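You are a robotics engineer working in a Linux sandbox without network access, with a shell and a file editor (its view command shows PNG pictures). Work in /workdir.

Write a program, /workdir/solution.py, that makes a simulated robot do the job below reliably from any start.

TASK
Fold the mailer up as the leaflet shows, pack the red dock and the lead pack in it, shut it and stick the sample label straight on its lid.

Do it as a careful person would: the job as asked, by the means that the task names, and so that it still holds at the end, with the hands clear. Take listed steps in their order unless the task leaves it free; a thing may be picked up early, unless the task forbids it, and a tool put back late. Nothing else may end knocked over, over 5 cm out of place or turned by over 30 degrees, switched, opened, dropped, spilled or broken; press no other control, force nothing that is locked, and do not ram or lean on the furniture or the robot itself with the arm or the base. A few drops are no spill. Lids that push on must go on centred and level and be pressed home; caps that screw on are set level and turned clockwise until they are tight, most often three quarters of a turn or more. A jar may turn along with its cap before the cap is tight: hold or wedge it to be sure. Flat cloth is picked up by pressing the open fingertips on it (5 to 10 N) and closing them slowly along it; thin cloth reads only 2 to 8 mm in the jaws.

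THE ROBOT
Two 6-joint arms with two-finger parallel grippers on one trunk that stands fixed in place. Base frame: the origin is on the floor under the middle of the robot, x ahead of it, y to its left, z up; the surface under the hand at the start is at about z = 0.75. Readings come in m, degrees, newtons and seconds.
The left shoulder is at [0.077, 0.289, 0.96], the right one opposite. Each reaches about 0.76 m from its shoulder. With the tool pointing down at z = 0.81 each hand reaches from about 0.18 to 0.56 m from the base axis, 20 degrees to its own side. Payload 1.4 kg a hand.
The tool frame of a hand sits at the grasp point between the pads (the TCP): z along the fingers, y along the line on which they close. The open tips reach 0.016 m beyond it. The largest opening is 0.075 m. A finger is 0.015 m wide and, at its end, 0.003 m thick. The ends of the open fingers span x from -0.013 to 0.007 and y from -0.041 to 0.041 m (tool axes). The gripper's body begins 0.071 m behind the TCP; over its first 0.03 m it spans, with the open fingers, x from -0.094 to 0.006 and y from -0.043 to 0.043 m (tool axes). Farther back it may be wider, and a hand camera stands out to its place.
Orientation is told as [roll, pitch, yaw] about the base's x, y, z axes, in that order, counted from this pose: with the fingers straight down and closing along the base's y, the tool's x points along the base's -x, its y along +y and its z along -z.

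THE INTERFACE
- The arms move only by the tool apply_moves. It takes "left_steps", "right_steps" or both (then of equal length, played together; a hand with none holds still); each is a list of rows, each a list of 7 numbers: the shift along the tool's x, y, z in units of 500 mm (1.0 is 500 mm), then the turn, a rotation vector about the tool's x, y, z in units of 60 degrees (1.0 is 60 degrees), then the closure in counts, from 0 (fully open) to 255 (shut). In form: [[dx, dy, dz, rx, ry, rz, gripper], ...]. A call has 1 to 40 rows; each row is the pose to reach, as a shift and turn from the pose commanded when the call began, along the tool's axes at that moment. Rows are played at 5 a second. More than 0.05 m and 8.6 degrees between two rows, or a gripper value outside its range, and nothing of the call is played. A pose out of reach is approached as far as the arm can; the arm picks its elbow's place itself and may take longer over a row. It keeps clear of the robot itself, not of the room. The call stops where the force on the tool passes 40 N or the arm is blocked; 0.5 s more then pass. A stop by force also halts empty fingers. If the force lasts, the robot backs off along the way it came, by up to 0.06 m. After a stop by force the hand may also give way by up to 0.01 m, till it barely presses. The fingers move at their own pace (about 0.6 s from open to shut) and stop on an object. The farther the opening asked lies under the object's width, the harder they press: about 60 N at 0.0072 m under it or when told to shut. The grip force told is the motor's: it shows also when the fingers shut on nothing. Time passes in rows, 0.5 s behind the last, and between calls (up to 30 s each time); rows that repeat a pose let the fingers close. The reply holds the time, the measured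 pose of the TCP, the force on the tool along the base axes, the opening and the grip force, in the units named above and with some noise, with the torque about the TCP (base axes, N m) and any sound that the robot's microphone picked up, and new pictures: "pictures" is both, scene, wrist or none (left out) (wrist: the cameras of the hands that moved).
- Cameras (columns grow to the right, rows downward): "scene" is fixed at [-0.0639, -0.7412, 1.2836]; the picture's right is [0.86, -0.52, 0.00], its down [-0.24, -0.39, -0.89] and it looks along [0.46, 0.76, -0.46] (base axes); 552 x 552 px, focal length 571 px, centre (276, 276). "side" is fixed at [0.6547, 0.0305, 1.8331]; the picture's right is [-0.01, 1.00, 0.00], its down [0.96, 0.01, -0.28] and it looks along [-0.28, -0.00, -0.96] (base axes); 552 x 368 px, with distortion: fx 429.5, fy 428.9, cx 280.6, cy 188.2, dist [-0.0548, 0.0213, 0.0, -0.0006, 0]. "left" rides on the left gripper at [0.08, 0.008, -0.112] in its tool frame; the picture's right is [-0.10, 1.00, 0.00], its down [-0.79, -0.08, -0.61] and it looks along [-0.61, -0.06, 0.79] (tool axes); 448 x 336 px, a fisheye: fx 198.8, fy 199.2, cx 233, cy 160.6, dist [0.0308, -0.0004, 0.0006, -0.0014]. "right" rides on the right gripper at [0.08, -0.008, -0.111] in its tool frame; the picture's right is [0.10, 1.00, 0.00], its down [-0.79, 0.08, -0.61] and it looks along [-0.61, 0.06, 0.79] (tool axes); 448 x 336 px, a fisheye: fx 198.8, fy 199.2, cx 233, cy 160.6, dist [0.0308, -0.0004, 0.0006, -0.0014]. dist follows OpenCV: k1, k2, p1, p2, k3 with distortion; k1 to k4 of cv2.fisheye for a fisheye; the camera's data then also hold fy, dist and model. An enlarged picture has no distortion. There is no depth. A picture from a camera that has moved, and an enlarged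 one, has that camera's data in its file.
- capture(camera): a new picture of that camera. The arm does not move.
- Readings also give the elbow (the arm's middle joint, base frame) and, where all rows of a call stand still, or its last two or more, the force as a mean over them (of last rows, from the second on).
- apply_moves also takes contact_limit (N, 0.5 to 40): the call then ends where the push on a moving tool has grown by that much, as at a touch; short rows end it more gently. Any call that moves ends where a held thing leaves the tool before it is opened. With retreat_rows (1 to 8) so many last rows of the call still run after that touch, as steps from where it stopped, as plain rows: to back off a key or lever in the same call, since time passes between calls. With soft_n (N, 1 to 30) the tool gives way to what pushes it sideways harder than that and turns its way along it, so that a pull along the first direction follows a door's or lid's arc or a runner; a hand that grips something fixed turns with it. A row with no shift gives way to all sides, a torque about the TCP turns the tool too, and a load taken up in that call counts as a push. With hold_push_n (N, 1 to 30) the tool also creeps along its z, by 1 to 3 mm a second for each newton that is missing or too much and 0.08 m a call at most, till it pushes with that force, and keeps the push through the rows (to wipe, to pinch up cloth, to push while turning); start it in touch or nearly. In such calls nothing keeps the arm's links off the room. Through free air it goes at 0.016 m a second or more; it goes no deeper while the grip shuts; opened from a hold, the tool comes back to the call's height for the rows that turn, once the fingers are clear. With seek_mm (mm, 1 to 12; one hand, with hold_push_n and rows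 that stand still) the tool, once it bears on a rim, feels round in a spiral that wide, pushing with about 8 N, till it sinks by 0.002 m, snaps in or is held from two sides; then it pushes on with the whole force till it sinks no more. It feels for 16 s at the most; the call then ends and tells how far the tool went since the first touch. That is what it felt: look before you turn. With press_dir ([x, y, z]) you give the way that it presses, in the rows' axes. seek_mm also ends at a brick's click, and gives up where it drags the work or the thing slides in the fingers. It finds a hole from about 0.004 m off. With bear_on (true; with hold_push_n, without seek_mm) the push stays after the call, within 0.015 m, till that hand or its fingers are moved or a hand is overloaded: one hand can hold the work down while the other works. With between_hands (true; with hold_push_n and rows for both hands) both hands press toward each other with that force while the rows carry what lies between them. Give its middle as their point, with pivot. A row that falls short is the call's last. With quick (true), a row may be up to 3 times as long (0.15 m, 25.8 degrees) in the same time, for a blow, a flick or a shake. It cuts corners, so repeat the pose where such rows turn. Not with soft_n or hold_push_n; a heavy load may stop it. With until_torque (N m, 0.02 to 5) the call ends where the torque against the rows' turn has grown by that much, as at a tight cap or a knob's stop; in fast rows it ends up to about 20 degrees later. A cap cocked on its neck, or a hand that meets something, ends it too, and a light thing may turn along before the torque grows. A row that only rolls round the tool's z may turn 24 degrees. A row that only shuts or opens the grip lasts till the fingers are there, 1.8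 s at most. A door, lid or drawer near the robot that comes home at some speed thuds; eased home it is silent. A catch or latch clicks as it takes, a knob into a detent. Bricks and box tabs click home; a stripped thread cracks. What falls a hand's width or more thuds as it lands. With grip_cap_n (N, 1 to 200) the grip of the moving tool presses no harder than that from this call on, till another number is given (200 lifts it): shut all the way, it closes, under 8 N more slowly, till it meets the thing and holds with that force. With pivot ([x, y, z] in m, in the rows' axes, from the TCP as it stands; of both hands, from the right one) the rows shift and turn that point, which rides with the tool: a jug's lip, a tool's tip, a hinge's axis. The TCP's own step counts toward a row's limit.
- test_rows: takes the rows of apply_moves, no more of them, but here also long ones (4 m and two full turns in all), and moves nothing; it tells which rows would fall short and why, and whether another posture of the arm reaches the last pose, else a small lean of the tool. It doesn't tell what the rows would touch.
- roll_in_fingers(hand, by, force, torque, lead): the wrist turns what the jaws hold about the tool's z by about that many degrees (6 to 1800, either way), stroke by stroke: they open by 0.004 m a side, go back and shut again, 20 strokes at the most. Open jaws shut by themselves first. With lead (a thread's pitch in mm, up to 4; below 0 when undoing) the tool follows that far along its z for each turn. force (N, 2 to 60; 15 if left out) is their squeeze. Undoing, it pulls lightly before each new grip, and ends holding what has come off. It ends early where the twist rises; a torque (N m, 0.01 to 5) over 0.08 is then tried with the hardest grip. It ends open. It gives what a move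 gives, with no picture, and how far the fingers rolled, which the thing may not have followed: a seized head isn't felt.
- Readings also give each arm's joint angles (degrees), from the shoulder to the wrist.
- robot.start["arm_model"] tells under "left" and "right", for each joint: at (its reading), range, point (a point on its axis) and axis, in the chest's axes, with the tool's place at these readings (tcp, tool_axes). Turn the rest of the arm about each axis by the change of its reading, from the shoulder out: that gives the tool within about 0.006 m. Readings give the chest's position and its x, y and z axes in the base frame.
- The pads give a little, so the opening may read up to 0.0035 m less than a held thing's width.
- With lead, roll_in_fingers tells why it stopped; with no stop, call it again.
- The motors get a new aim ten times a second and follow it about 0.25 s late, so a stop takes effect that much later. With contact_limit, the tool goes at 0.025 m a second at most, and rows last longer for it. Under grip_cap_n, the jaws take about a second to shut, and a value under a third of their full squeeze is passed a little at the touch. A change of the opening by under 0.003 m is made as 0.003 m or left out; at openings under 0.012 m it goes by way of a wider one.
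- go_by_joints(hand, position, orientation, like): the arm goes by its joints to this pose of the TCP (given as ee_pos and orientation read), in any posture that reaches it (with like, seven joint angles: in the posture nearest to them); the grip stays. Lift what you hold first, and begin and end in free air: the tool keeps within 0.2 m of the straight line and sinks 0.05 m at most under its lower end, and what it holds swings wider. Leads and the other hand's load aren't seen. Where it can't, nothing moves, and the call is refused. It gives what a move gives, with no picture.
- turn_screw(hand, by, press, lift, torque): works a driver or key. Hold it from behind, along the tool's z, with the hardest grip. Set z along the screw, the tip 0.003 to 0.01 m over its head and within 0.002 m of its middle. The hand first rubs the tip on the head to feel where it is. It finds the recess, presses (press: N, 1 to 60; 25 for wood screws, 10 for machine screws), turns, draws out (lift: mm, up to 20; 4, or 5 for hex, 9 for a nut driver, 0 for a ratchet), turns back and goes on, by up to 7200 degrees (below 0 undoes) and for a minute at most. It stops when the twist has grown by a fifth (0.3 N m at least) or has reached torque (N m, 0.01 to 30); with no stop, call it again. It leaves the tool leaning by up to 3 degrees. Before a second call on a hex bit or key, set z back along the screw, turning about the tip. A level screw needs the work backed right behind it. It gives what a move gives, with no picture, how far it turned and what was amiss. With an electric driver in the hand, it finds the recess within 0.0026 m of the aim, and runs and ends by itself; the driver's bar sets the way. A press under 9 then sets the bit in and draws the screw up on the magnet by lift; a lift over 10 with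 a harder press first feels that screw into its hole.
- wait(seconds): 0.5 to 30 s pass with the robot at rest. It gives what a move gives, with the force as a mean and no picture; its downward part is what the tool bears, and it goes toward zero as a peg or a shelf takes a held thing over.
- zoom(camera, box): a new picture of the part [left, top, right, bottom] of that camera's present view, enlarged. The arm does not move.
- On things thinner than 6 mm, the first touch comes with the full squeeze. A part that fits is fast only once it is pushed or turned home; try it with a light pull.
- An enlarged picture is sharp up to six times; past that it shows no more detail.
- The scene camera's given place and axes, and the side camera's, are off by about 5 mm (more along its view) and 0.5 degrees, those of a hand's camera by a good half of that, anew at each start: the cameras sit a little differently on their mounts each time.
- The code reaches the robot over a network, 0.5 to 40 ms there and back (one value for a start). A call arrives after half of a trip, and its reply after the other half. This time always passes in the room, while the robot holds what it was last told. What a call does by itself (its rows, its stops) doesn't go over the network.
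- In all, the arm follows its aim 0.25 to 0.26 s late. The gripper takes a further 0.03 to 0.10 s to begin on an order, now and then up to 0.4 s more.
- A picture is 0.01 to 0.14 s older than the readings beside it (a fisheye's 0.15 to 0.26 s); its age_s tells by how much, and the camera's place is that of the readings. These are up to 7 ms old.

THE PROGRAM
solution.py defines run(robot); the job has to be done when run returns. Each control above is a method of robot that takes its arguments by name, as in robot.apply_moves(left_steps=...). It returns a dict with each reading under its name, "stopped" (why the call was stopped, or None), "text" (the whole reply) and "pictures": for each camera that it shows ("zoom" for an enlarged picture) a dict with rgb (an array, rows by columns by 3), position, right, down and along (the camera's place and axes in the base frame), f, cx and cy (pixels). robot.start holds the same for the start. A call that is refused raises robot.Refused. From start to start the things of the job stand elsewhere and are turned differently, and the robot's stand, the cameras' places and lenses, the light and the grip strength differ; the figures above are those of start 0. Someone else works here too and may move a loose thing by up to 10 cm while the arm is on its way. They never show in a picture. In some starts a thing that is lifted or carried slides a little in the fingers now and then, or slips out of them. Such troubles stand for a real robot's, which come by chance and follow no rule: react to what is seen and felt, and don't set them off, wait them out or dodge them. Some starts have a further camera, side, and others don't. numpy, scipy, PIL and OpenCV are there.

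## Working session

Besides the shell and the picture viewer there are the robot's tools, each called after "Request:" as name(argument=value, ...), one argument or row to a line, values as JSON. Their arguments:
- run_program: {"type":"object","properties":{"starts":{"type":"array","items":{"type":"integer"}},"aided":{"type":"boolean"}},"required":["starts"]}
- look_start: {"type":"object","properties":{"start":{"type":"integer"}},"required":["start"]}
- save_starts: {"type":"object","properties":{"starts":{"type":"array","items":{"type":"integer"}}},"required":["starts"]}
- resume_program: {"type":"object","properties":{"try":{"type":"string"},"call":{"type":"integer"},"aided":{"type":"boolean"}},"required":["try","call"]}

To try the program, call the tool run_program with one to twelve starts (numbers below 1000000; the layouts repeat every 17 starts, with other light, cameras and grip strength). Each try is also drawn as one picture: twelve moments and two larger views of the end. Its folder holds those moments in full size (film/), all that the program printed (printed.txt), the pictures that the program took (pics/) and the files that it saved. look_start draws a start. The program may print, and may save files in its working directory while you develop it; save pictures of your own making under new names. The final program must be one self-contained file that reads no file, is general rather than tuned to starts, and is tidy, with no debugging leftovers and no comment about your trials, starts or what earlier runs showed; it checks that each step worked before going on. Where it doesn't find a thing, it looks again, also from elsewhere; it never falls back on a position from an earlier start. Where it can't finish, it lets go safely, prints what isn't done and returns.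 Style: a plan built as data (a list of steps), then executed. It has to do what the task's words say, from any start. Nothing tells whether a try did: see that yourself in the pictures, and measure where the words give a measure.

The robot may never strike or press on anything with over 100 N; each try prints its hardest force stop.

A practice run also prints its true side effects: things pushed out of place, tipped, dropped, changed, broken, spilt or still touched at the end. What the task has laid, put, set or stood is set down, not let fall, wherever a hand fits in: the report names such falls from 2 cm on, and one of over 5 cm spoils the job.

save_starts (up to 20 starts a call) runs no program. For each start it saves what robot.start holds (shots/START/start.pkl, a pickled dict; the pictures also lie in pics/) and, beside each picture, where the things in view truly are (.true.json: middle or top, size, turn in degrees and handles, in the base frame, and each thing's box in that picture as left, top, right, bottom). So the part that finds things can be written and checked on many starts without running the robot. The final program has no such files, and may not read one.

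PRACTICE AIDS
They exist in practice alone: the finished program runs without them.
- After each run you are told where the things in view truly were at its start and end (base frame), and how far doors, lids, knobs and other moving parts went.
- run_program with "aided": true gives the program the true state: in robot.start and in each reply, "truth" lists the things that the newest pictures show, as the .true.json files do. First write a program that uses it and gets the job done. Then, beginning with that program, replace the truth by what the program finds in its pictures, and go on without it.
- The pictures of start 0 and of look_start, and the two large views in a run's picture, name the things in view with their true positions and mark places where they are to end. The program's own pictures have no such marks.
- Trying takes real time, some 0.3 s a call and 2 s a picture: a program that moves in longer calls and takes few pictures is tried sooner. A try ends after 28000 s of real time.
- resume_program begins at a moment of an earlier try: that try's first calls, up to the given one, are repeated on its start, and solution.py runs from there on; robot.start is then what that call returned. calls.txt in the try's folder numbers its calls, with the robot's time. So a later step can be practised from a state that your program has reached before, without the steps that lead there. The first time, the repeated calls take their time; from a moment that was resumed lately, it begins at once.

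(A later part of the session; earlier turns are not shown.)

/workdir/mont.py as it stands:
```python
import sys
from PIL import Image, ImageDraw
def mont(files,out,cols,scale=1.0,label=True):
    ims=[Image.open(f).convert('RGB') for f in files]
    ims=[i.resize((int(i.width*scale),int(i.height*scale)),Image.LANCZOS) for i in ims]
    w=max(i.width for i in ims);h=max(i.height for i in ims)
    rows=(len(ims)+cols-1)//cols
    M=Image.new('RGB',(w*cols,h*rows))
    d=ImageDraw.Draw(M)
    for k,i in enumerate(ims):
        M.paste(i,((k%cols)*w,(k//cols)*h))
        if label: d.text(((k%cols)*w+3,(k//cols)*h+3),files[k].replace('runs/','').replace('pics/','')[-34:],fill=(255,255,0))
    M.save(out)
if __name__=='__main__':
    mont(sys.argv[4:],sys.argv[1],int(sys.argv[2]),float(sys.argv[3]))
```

View /workdir/v/a.png

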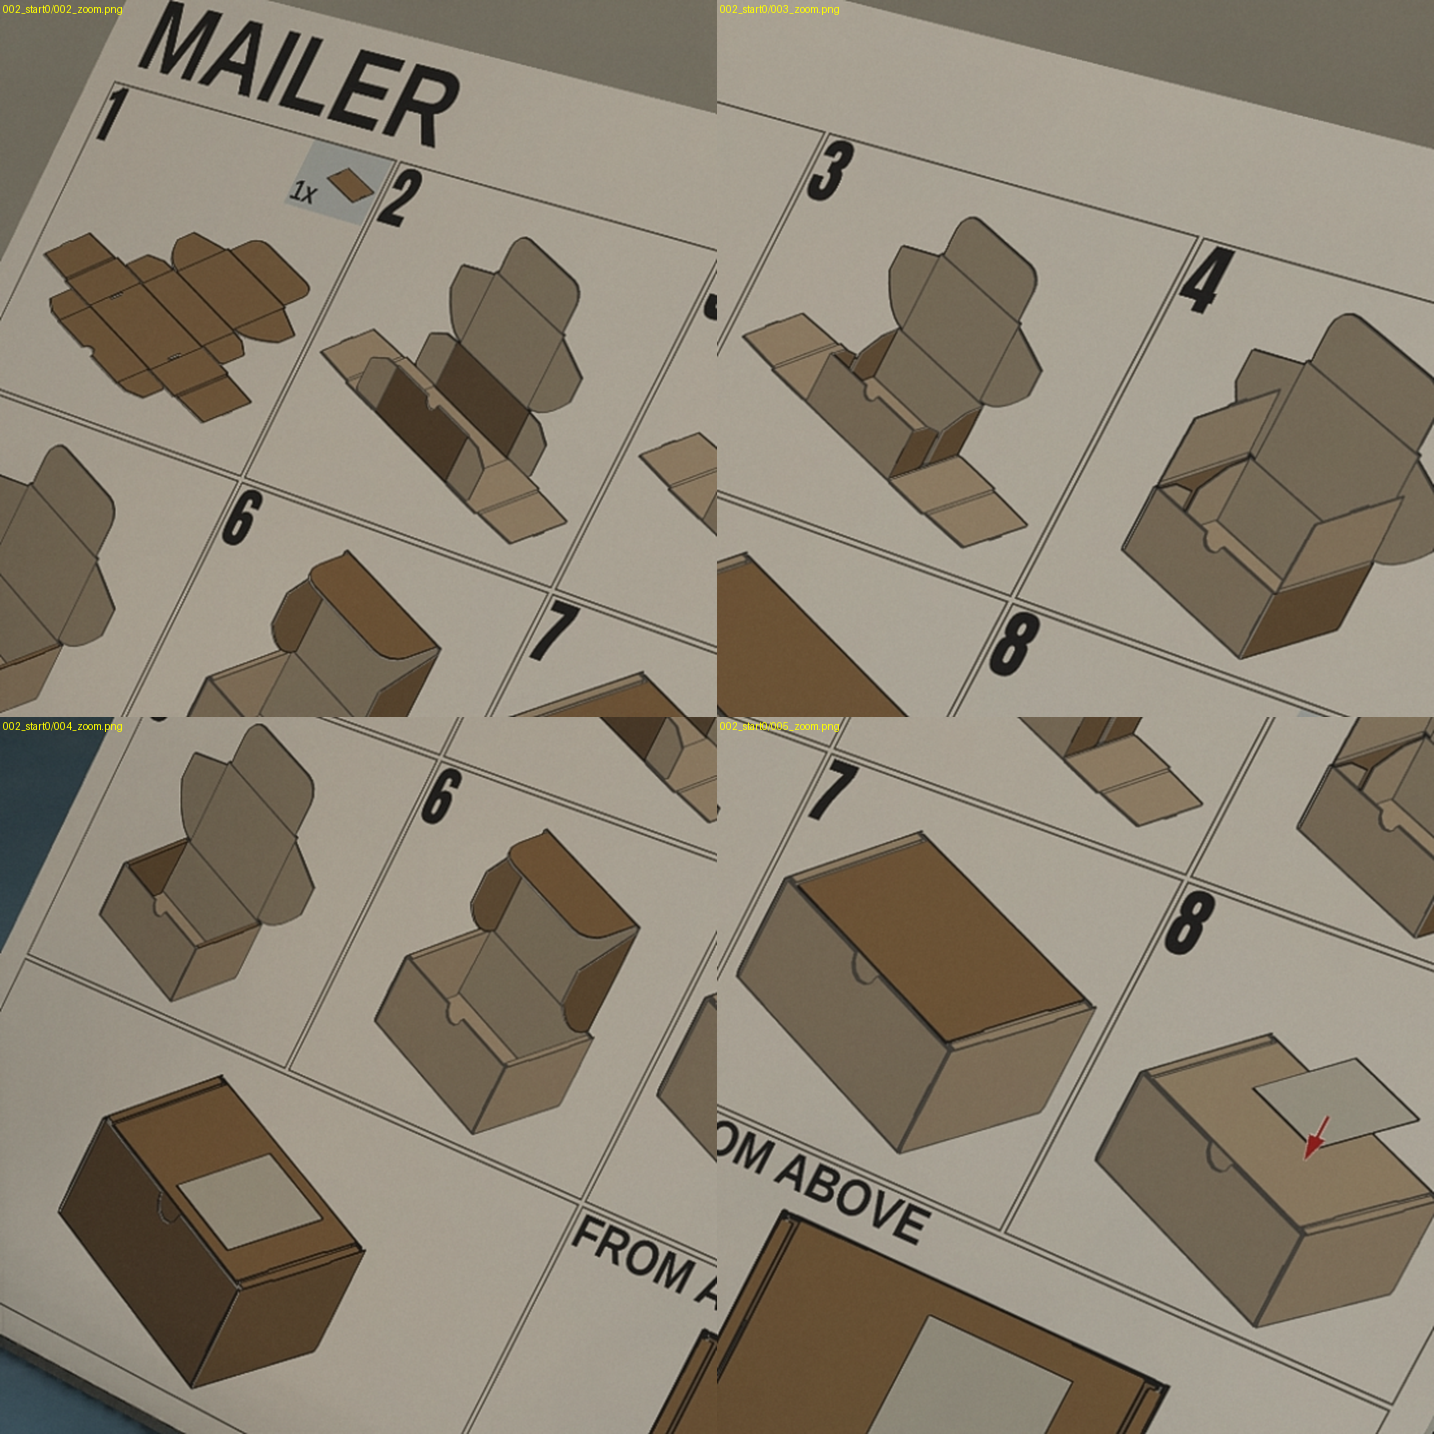

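View /workdir/v/b.png

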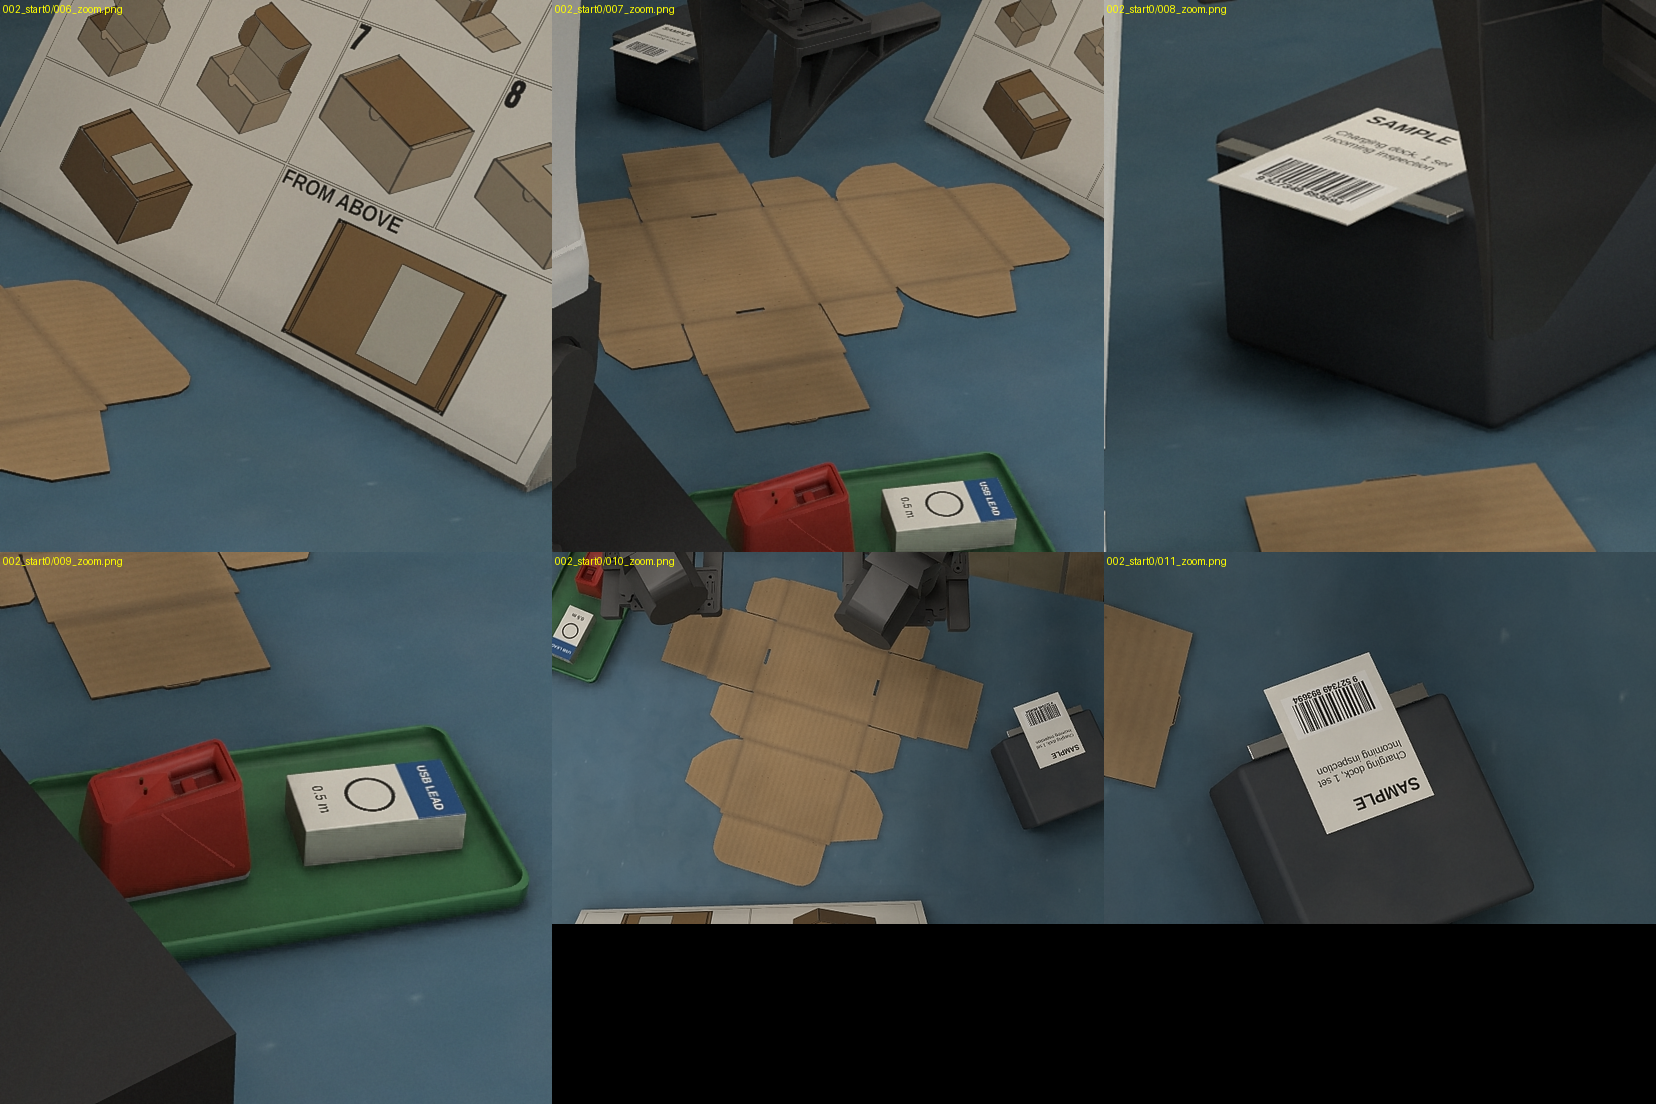

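```bash
cd /workdir; python3 mont.py v/a.png 5 0.7 $(for i in $(seq 0 16); do echo shots/$i/pics/000_scene.png; done); python3 - <<'EOF'
import json,glob,pickle
import numpy as np
for i in range(17):
    T={}
    for f in glob.glob(f'shots/{i}/pics/*.true.json'):
        for t in json.load(open(f))['things']: T[t['name']]=t
    s=pickle.load(open(f'shots/{i}/start.pkl','rb'))
    print(i,list(s['pictures']),s['pictures']['scene']['position'],s['chest position'], s['left_ee_pos'],s['right_ee_pos'])
    for n in ['mailer','mailer inside','red dock','lead pack','sample label','sample tray']:
        t=T.get(n)
        if t: print('   ',n,t.get('centre',t.get('top')),t['size'],t['yaw'])
    print('   other',[n for n in T if not n.startswith('mailer') and n not in ['red dock','lead pack','sample label','sample tray']])
EOF
```

```text
0 ['scene', 'right', 'left', 'side'] [-0.0639 -0.7412  1.2836] [0.0, 0.0, 0.96] [0.3117, 0.1141, 0.9921] [0.3052, -0.1311, 0.9642]
    mailer [0.377, 0.041, 0.751] [0.161, 0.102, 0.002] -106.0
    mailer inside [0.381, 0.04, 0.752] [0.122, 0.076] -106.0
    red dock [0.244, -0.265, 0.778] [0.044, 0.066, 0.048] -106.0
    lead pack [0.332, -0.296, 0.764] [0.036, 0.07, 0.02] -112.0
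    sample label [0.466, 0.32, 0.825] [0.06, 0.08, 0.0] -70.0
    sample tray [0.286, -0.28, 0.756] [0.11, 0.2, 0.012] -109.0
   other []
1 ['scene', 'right', 'left', 'side'] [ 0.0376 -0.8275  1.1753] [-0.0, 0.0, 0.9601] [0.302, 0.1408, 1.0185] [0.2488, -0.1057, 1.0123]
    mailer [0.475, 0.033, 0.751] [0.161, 0.102, 0.002] -146.0
    mailer inside [0.477, 0.03, 0.752] [0.122, 0.076] -146.0
    red dock [0.435, -0.323, 0.778] [0.044, 0.066, 0.048] 87.0
    lead pack [0.342, -0.313, 0.764] [0.036, 0.07, 0.02] 81.0
    sample label [0.56, 0.38, 0.825] [0.06, 0.08, 0.0] -138.0
    sample tray [0.39, -0.318, 0.756] [0.11, 0.2, 0.012] 84.0
   other []
2 ['scene', 'right', 'left', 'side'] [-0.0566 -1.2707  1.1276] [-0.0, -0.0001, 0.96] [0.2705, -0.0098, 0.9677] [0.3039, -0.3697, 1.0125]
    mailer [0.443, -0.197, 0.751] [0.161, 0.102, 0.002] -73.0
    mailer inside [0.447, -0.195, 0.752] [0.122, 0.076] -73.0
    red dock [0.367, -0.479, 0.778] [0.044, 0.066, 0.048] 34.0
    lead pack [0.319, -0.4, 0.764] [0.036, 0.07, 0.02] 28.0
    sample label [0.545, 0.189, 0.825] [0.06, 0.08, 0.0] -109.0
    sample tray [0.344, -0.441, 0.756] [0.11, 0.2, 0.012] 31.0
   other []
3 ['scene', 'right', 'left', 'side'] [ 0.465  -0.8696  1.2858] [0.0001, -0.0001, 0.96] [0.3101, 0.1157, 0.9652] [0.2658, -0.4645, 1.0248]
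    mailer [0.385, 0.051, 0.751] [0.161, 0.102, 0.002] -93.0
    mailer inside [0.389, 0.05, 0.752] [0.122, 0.076] -93.0
    red dock [0.487, -0.235, 0.778] [0.044, 0.066, 0.048] 164.0
    lead pack [0.457, -0.323, 0.764] [0.036, 0.07, 0.02] 158.0
    sample label [0.351, 0.412, 0.825] [0.06, 0.08, 0.0] -112.0
   other []
4 ['scene', 'right', 'left', 'side'] [-0.1701 -0.9852  1.432 ] [-0.0001, 0.0001, 0.9598] [0.3068, 0.1181, 0.9653] [0.2999, -0.1445, 0.9642]
    mailer [0.376, 0.038, 0.751] [0.161, 0.102, 0.002] -108.0
    mailer inside [0.38, 0.037, 0.752] [0.122, 0.076] -108.0
    red dock [0.389, -0.326, 0.778] [0.044, 0.066, 0.048] 6.0
    lead pack [0.385, -0.233, 0.764] [0.036, 0.07, 0.02] 0.0
    sample label [0.297, 0.415, 0.825] [0.06, 0.08, 0.0] -99.0
    sample tray [0.387, -0.281, 0.756] [0.11, 0.2, 0.012] 3.0
   other []
5 ['scene', 'right', 'left', 'side'] [0.6776 1.006  1.3156] [-0.0001, 0.0001, 0.96] [0.3195, 0.2334, 0.9879] [0.2988, -0.408, 1.004]
    mailer [0.398, 0.147, 0.751] [0.161, 0.102, 0.002] -76.0
    mailer inside [0.402, 0.148, 0.752] [0.122, 0.076] -76.0
    red dock [0.532, -0.17, 0.779] [0.044, 0.066, 0.048] -2.0
    lead pack [0.539, -0.077, 0.765] [0.036, 0.07, 0.02] -8.0
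    sample label [0.277, 0.476, 0.825] [0.06, 0.08, 0.0] -60.0
   other ['label feeder']
6 ['scene', 'right', 'left', 'side'] [ 0.1579 -0.7803  1.1327] [0.0001, -0.0002, 0.96] [0.3048, 0.1304, 1.0049] [0.3125, -0.1137, 0.9644]
    mailer [0.362, 0.04, 0.751] [0.161, 0.102, 0.002] -59.0
    mailer inside [0.366, 0.042, 0.752] [0.122, 0.076] -59.0
    red dock [0.366, -0.193, 0.778] [0.044, 0.066, 0.048] -153.0
    lead pack [0.404, -0.278, 0.764] [0.036, 0.07, 0.02] -159.0
    sample label [0.334, 0.44, 0.825] [0.06, 0.08, 0.0] -112.0
    sample tray [0.384, -0.234, 0.756] [0.11, 0.2, 0.012] -156.0
   other []
7 ['scene', 'right', 'left', 'side'] [ 0.6097 -0.8904  1.1378] [0.0001, -0.0001, 0.96] [0.2878, 0.1688, 1.0237] [0.2856, -0.4243, 0.9902]
    mailer [0.453, 0.157, 0.751] [0.161, 0.102, 0.002] -102.0
    mailer inside [0.457, 0.157, 0.752] [0.122, 0.076] -102.0
    red dock [0.5, -0.262, 0.778] [0.044, 0.066, 0.048] 32.0
    lead pack [0.455, -0.18, 0.764] [0.036, 0.07, 0.02] 26.0
    sample label [0.46, 0.447, 0.825] [0.06, 0.08, 0.0] -57.0
    sample tray [0.478, -0.223, 0.756] [0.11, 0.2, 0.012] 29.0
   other []
8 ['scene', 'right', 'left', 'side'] [ 0.1142 -0.9295  1.2703] [0.0, 0.0001, 0.9601] [0.2682, -0.0292, 0.968] [0.3161, -0.3084, 1.0225]
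    mailer [0.282, -0.112, 0.751] [0.161, 0.102, 0.002] -110.0
    mailer inside [0.285, -0.113, 0.752] [0.122, 0.076] -110.0
    red dock [0.355, -0.444, 0.778] [0.044, 0.066, 0.048] 68.0
    lead pack [0.271, -0.404, 0.764] [0.036, 0.07, 0.02] 62.0
    sample label [0.439, 0.223, 0.825] [0.06, 0.08, 0.0] -112.0
   other []
9 ['scene', 'right', 'left', 'side'] [ 0.1686 -0.8796  1.193 ] [-0.0001, 0.0, 0.96] [0.2522, 0.102, 1.0154] [0.3484, -0.1879, 0.9644]
    mailer [0.413, 0.03, 0.751] [0.161, 0.102, 0.002] -87.0
    mailer inside [0.417, 0.03, 0.752] [0.122, 0.076] -87.0
    red dock [0.404, -0.253, 0.779] [0.044, 0.066, 0.048] 143.0
    lead pack [0.344, -0.325, 0.765] [0.036, 0.07, 0.02] 137.0
    sample label [0.396, 0.39, 0.825] [0.06, 0.08, 0.0] -60.0
    sample tray [0.375, -0.288, 0.757] [0.11, 0.2, 0.012] 140.0
   other []
10 ['scene', 'right', 'left', 'side'] [ 0.9481 -0.5799  1.243 ] [-0.0, 0.0, 0.9599] [0.3347, 0.2091, 0.9644] [0.3187, -0.0904, 0.9649]
    mailer [0.288, 0.114, 0.751] [0.161, 0.102, 0.002] -62.0
    mailer inside [0.291, 0.116, 0.752] [0.122, 0.076] -62.0
    red dock [0.484, -0.221, 0.778] [0.044, 0.066, 0.048] 28.0
    lead pack [0.445, -0.137, 0.764] [0.036, 0.07, 0.02] 22.0
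    sample label [0.218, 0.475, 0.825] [0.06, 0.08, 0.0] -91.0
   other []
11 ['scene', 'right', 'left', 'side'] [ 0.299  -1.3354  1.1758] [-0.0001, -0.0001, 0.9599] [0.2716, -0.0009, 0.967] [0.2749, -0.2817, 0.964]
    mailer [0.299, -0.054, 0.751] [0.161, 0.102, 0.002] -118.0
    mailer inside [0.303, -0.056, 0.752] [0.122, 0.076] -118.0
    red dock [0.29, -0.374, 0.778] [0.044, 0.066, 0.048] -72.0
    lead pack [0.38, -0.35, 0.764] [0.036, 0.07, 0.02] -78.0
    sample label [0.424, 0.238, 0.825] [0.06, 0.08, 0.0] -80.0
    sample tray [0.334, -0.362, 0.756] [0.11, 0.2, 0.012] -75.0
   other []
12 ['scene', 'right', 'left', 'side'] [ 0.3009 -0.7231  1.0577] [0.0, 0.0001, 0.9599] [0.3295, 0.2136, 0.9615] [0.2668, -0.0426, 0.9656]
    mailer [0.405, 0.094, 0.751] [0.161, 0.102, 0.002] -108.0
    mailer inside [0.409, 0.093, 0.752] [0.122, 0.076] -108.0
    red dock [0.565, -0.183, 0.778] [0.044, 0.066, 0.048] 82.0
    lead pack [0.474, -0.165, 0.764] [0.036, 0.07, 0.02] 76.0
    sample label [0.412, 0.49, 0.825] [0.06, 0.08, 0.0] -84.0
   other []
13 ['scene', 'right', 'left', 'side'] [ 0.0986 -1.1675  1.2715] [0.0001, 0.0, 0.96] [0.3083, 0.1207, 0.9645] [0.3031, -0.1316, 0.9649]
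    mailer [0.408, 0.088, 0.751] [0.161, 0.102, 0.002] -99.0
    mailer inside [0.412, 0.087, 0.752] [0.122, 0.076] -99.0
    red dock [0.361, -0.295, 0.778] [0.044, 0.066, 0.048] -69.0
    lead pack [0.449, -0.267, 0.764] [0.036, 0.07, 0.02] -75.0
    sample label [0.302, 0.393, 0.825] [0.06, 0.08, 0.0] -52.0
    sample tray [0.404, -0.282, 0.756] [0.11, 0.2, 0.012] -72.0
   other []
14 ['scene', 'right', 'left', 'side'] [ 0.2712 -0.8411  1.0643] [-0.0002, 0.0, 0.9601] [0.3141, 0.1064, 0.9654] [0.3134, -0.1069, 0.9647]
    mailer [0.462, 0.049, 0.751] [0.161, 0.102, 0.002] -126.0
    mailer inside [0.465, 0.046, 0.752] [0.122, 0.076] -126.0
    red dock [0.529, -0.246, 0.778] [0.044, 0.066, 0.048] 157.0
    lead pack [0.488, -0.33, 0.764] [0.036, 0.07, 0.02] 151.0
    sample label [0.478, 0.387, 0.825] [0.06, 0.08, 0.0] -117.0
   other []
15 ['scene', 'right', 'left', 'side'] [ 0.0971 -1.2329  1.1099] [0.0001, 0.0002, 0.9598] [0.2979, 0.1454, 1.0153] [0.264, -0.464, 0.9614]
    mailer [0.344, 0.068, 0.751] [0.161, 0.102, 0.002] -74.0
    mailer inside [0.347, 0.069, 0.752] [0.122, 0.076] -74.0
    red dock [0.565, -0.26, 0.778] [0.044, 0.066, 0.048] 112.0
    lead pack [0.477, -0.291, 0.764] [0.036, 0.07, 0.02] 106.0
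    sample label [0.384, 0.352, 0.825] [0.06, 0.08, 0.0] -101.0
   other ['label feeder']
16 ['scene', 'right', 'left', 'side'] [ 1.0927 -0.8507  1.2152] [-0.0, -0.0, 0.9601] [0.2676, 0.3842, 0.9643] [0.3153, -0.3463, 0.9614]
    mailer [0.261, 0.347, 0.751] [0.161, 0.102, 0.002] -59.0
    mailer inside [0.264, 0.349, 0.752] [0.122, 0.076] -59.0
    red dock [0.66, 0.186, 0.778] [0.044, 0.066, 0.048] 50.0
    lead pack [0.591, 0.249, 0.764] [0.036, 0.07, 0.02] 44.0
    sample label [0.047, 0.607, 0.825] [0.06, 0.08, 0.0] -32.0
   other []
```

View /workdir/v/a.png

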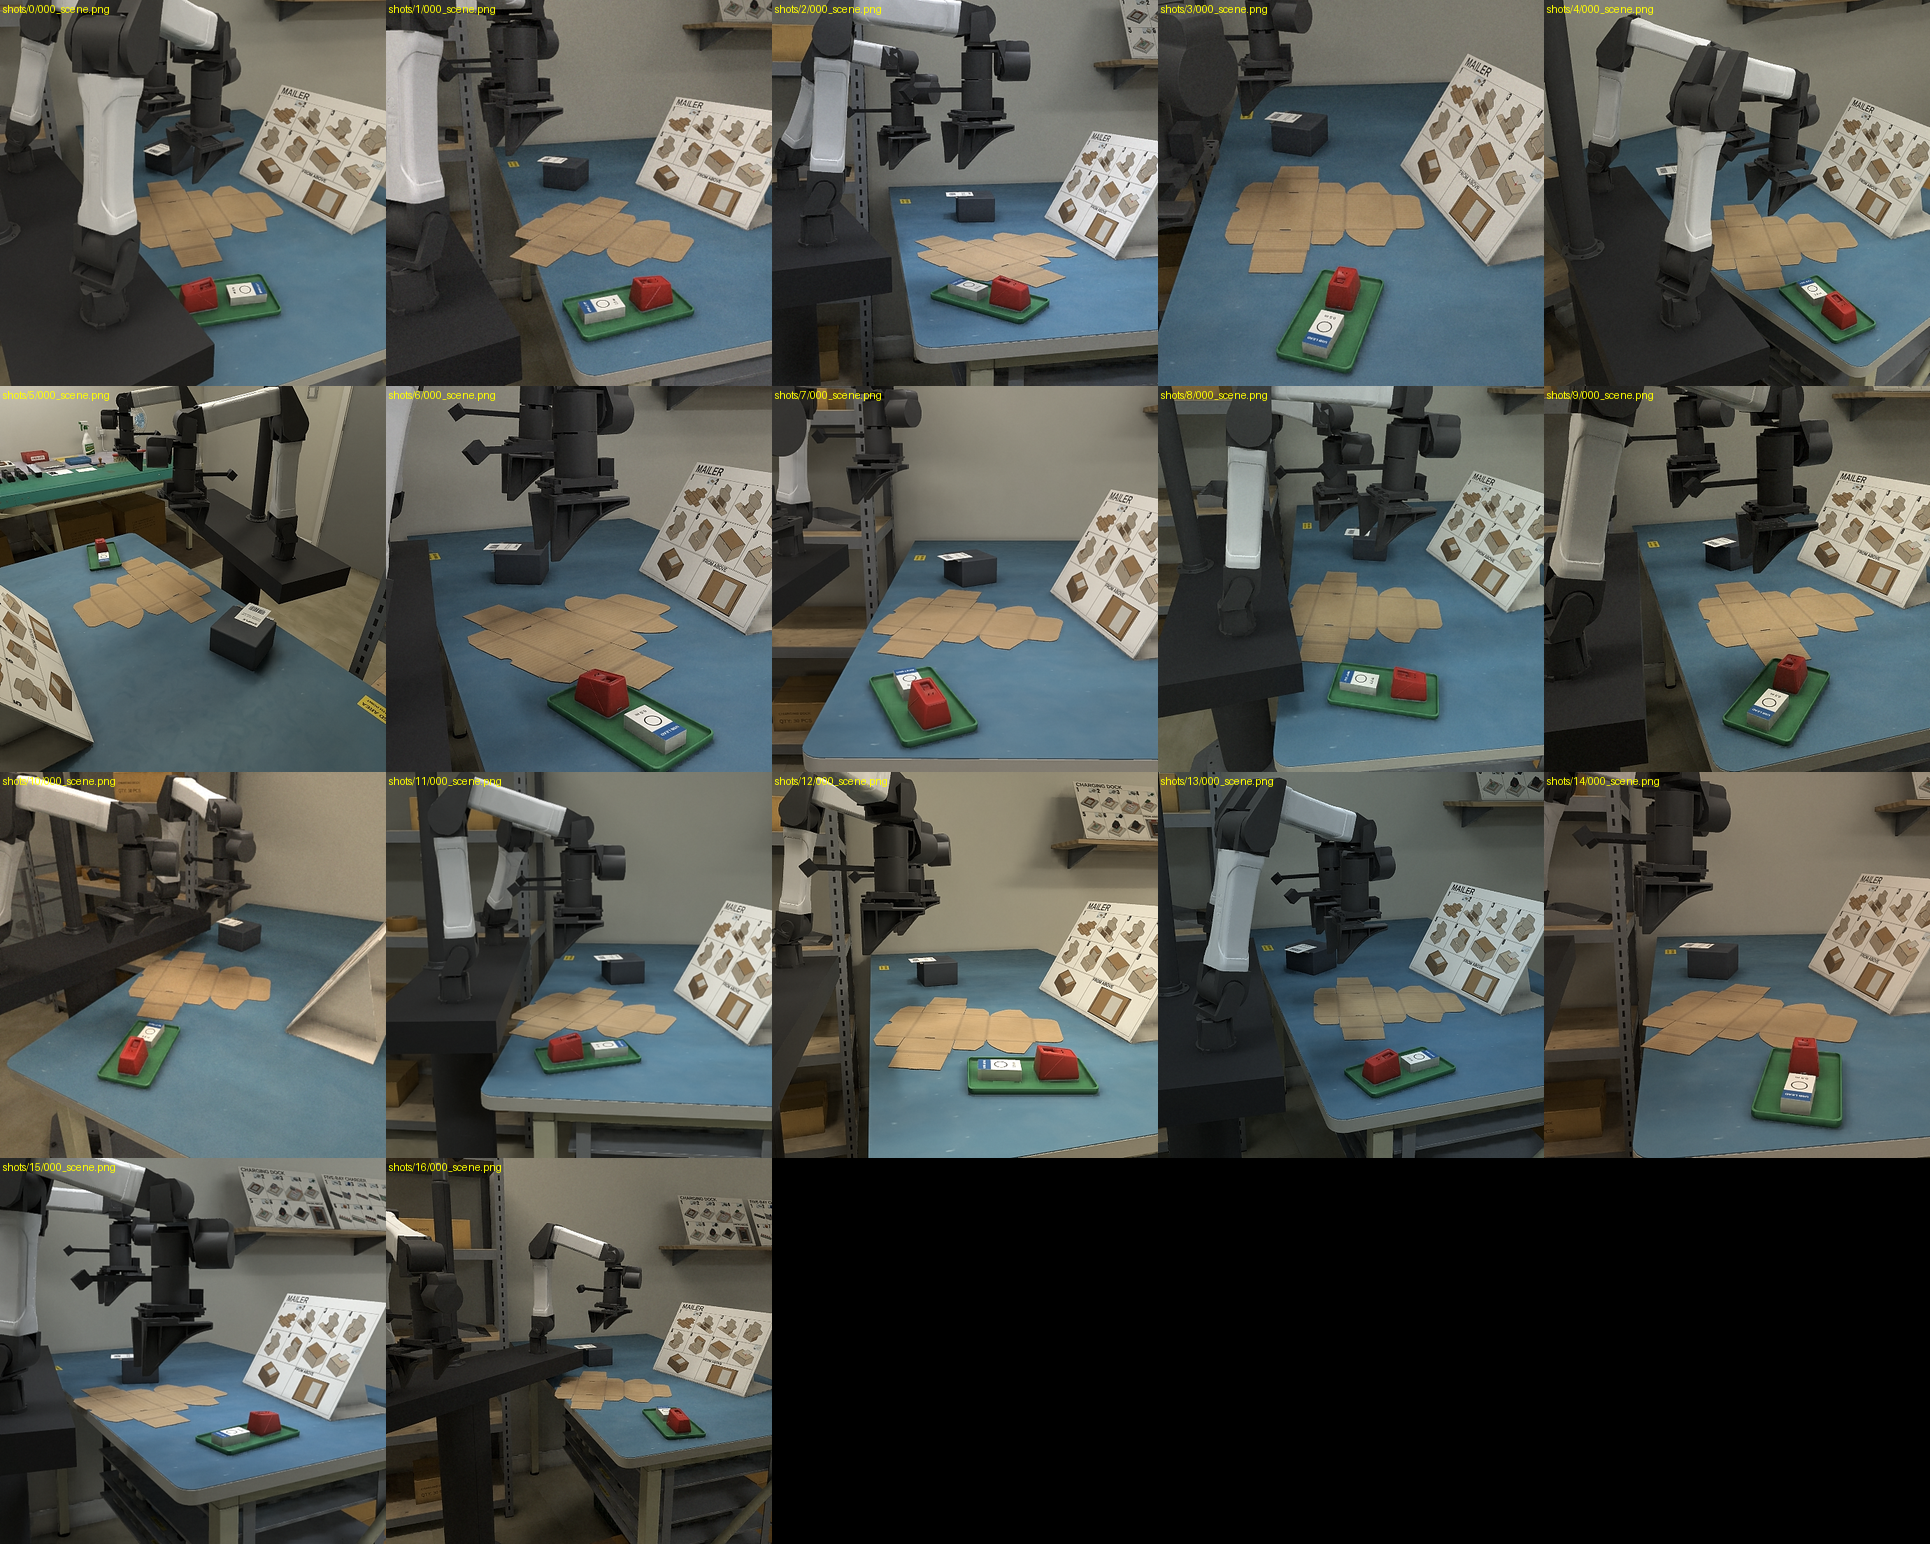

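```bash
cd /workdir; python3 mont.py v/a.png 4 0.85 $(for i in $(seq 0 16); do echo shots/$i/pics/000_side.png; done); python3 - <<'EOF'
import json,glob,pickle
import numpy as np
np.set_printoptions(precision=4,suppress=True,linewidth=150)
from collections import defaultdict
D=defaultdict(list)
for i in range(17):
    T={}
    for f in glob.glob(f'shots/{i}/pics/*.true.json'):
        for t in json.load(open(f))['things']: T[t['name']]=t
    c=np.array(T['mailer']['centre'])
    l=np.array(T['mailer left inner wall']['handles'][0]) if 'mailer left inner wall' in T else None
    r=np.array(T['mailer right inner wall']['handles'][0]) if 'mailer right inner wall' in T else None
    if l is None or r is None: continue
    ey=(l-r);ey/=np.linalg.norm(ey); ex=np.cross(ey,[0,0,1])
    R=np.array([ex,ey,[0,0,1]])
    for n,t in T.items():
        if n.startswith('mailer'):
            for k in ('centre','top','pivot'):
                if k in t: D[n,k].append(R@(np.array(t[k])-c))
            if 'handles' in t: D[n,'h'].append(R@(np.array(t['handles'][0])-c))
            if 'axis' in t: D[n,'ax'].append(R@np.array(t['axis'])/1000)
            if 'shut_open' in t: D[n,'so'].append(np.array(t['shut_open'])/1000)
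for k in sorted(D): print(k,len(D[k]),(np.mean(D[k],0)*1000).round(1))
for i in range(17):
    s=pickle.load(open(f'shots/{i}/start.pkl','rb'))
    p=s['pictures']
    print(i,p['side']['position'],p['side']['along'],p['side']['f'],p['side']['rgb'].shape,p['scene']['f'],p['left']['f'],p['left']['rgb'].shape)
EOF
```

```text
('mailer', 'centre') 8 [0. 0. 0.]
('mailer back wall', 'ax') 2 [ 0. -1.  0.]
('mailer back wall', 'centre') 2 [82.8  0.2  0. ]
('mailer back wall', 'pivot') 2 [51.   0.2  0. ]
('mailer back wall', 'so') 2 [90.  0.]
('mailer front wall', 'ax') 7 [0. 1. 0.]
('mailer front wall', 'centre') 7 [-82.5   0.    0. ]
('mailer front wall', 'pivot') 7 [-50.8  -0.    0. ]
('mailer front wall', 'so') 7 [90.  0.]
('mailer inside', 'top') 8 [4.  0.2 1. ]
('mailer left back ear', 'ax') 5 [ 1. -0.  0.]
('mailer left back ear', 'centre') 5 [ 81.2 100.7   0. ]
('mailer left back ear', 'h') 5 [ 77.7 117.3   0. ]
('mailer left back ear', 'pivot') 5 [83.8 78.3  0. ]
('mailer left back ear', 'so') 5 [90.  0.]
('mailer left front ear', 'ax') 7 [ 1. -0.  0.]
('mailer left front ear', 'centre') 7 [-81.1 100.8   0. ]
('mailer left front ear', 'h') 7 [-77.5 117.4   0. ]
('mailer left front ear', 'pivot') 7 [-83.2  78.5   0. ]
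('mailer left front ear', 'so') 7 [90.  0.]
('mailer left inner wall', 'ax') 8 [1. 0. 0.]
('mailer left inner wall', 'centre') 8 [ -0.1 181.    0. ]
('mailer left inner wall', 'h') 8 [  0.1 205.1   0. ]
('mailer left inner wall', 'pivot') 8 [  0.1 149.6   0. ]
('mailer left inner wall', 'so') 8 [90.  0.]
('mailer left lid wing', 'ax') 1 [1. 0. 0.]
('mailer left lid wing', 'centre') 1 [165.6  96.7   0. ]
('mailer left lid wing', 'h') 1 [174.7 120.2   0. ]
('mailer left lid wing', 'pivot') 1 [164.1  72.6   0. ]
('mailer left lid wing', 'so') 1 [90.  0.]
('mailer left outer wall', 'ax') 8 [1. 0. 0.]
('mailer left outer wall', 'centre') 8 [  0.1 113.1   0. ]
('mailer left outer wall', 'pivot') 8 [ 0.2 80.9  0. ]
('mailer left outer wall', 'so') 8 [90.  0.]
('mailer left wall top', 'ax') 8 [1. 0. 0.]
('mailer left wall top', 'centre') 8 [  0.2 147.3   0. ]
('mailer left wall top', 'pivot') 8 [  0. 145.   0.]
('mailer left wall top', 'so') 8 [90.  0.]
('mailer lid', 'ax') 1 [ 0. -1.  0.]
('mailer lid', 'centre') 1 [165.1  -0.4   0. ]
('mailer lid', 'pivot') 1 [114.5   0.4   0. ]
('mailer lid', 'so') 1 [90.  0.]
('mailer right back ear', 'ax') 5 [-1. -0.  0.]
('mailer right back ear', 'centre') 5 [  81.3 -100.5    0. ]
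('mailer right back ear', 'h') 5 [  77.5 -117.3    0. ]
('mailer right back ear', 'pivot') 5 [ 83.7 -78.3   0. ]
('mailer right back ear', 'so') 5 [90.  0.]
('mailer right front ear', 'ax') 8 [-1. -0.  0.]
('mailer right front ear', 'centre') 8 [ -81.1 -100.7    0. ]
('mailer right front ear', 'h') 8 [ -77.4 -117.2    0. ]
('mailer right front ear', 'pivot') 8 [-83.6 -78.3   0. ]
('mailer right front ear', 'so') 8 [90.  0.]
('mailer right inner wall', 'ax') 8 [-1. -0.  0.]
('mailer right inner wall', 'centre') 8 [   0.2 -180.9    0. ]
('mailer right inner wall', 'h') 8 [   0.1 -204.9    0. ]
('mailer right inner wall', 'pivot') 8 [   0.2 -149.5    0. ]
('mailer right inner wall', 'so') 8 [90.  0.]
('mailer right outer wall', 'ax') 8 [-1. -0.  0.]
('mailer right outer wall', 'centre') 8 [   0.  -112.9    0. ]
('mailer right outer wall', 'pivot') 8 [  0.2 -80.9   0. ]
('mailer right outer wall', 'so') 8 [90.  0.]
('mailer right wall top', 'ax') 7 [-1. -0.  0.]
('mailer right wall top', 'centre') 7 [  -0.  -147.3    0. ]
('mailer right wall top', 'pivot') 7 [   0.1 -144.7    0. ]
('mailer right wall top', 'so') 7 [90.  0.]
0 [0.6547 0.0305 1.8331] [-0.2823 -0.0034 -0.9593] 429.5 (368, 552, 3) 570.7 198.8 (336, 448, 3)
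1 [ 0.2432 -0.1933  1.8617] [ 0.2055  0.1448 -0.9679] 312.9 (368, 552, 3) 613.6 198.8 (336, 448, 3)
2 [ 0.0336 -0.3644  2.0878] [ 0.268   0.1907 -0.9443] 431.1 (368, 552, 3) 758.3 198.8 (336, 448, 3)
3 [ 0.5554 -0.3261  1.8028] [-0.2208  0.3288 -0.9182] 329.8 (368, 552, 3) 730.8 198.8 (336, 448, 3)
4 [0.7345 0.0363 1.8255] [-0.3735 -0.0022 -0.9276] 357.9 (368, 552, 3) 741.5 198.8 (336, 448, 3)
5 [ 0.1121 -0.0404  2.2408] [ 0.2133  0.1534 -0.9649] 421.3 (368, 552, 3) 468.8 198.8 (336, 448, 3)
6 [ 0.3912 -0.0872  2.1854] [-0.0053  0.1426 -0.9898] 425.5 (368, 552, 3) 746.0 198.8 (336, 448, 3)
7 [ 0.3568 -0.1795  1.8558] [ 0.1065  0.1918 -0.9756] 286.8 (368, 552, 3) 707.5 198.8 (336, 448, 3)
8 [-0.0248 -0.3179  2.1182] [ 0.2773  0.1256 -0.9525] 429.3 (368, 552, 3) 541.4 198.8 (336, 448, 3)
9 [ 0.3491 -0.3004  1.8465] [ 0.0735  0.2594 -0.963 ] 275.4 (368, 552, 3) 648.7 198.8 (336, 448, 3)
10 [ 0.2086 -0.0926  1.863 ] [ 0.0699  0.2631 -0.9622] 377.2 (368, 552, 3) 520.0 198.8 (336, 448, 3)
11 [ 0.6508 -0.1853  2.1706] [-0.2225  0.0538 -0.9734] 471.7 (368, 552, 3) 728.1 198.8 (336, 448, 3)
12 [ 0.2872 -0.0347  1.7931] [ 0.183   0.1351 -0.9738] 364.3 (368, 552, 3) 549.1 198.8 (336, 448, 3)
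13 [ 0.7177 -0.0451  1.8197] [-0.3264  0.0078 -0.9452] 392.8 (368, 552, 3) 758.3 198.8 (336, 448, 3)
14 [ 0.3152 -0.251   1.7743] [ 0.1476  0.2645 -0.953 ] 285.8 (368, 552, 3) 672.8 198.8 (336, 448, 3)
15 [ 0.0521 -0.344   2.0994] [ 0.3082  0.2718 -0.9117] 471.7 (368, 552, 3) 758.3 198.8 (336, 448, 3)
16 [0.5155 0.0577 1.9356] [-0.1048  0.2551 -0.9612] 311.9 (368, 552, 3) 620.8 198.8 (336, 448, 3)
```

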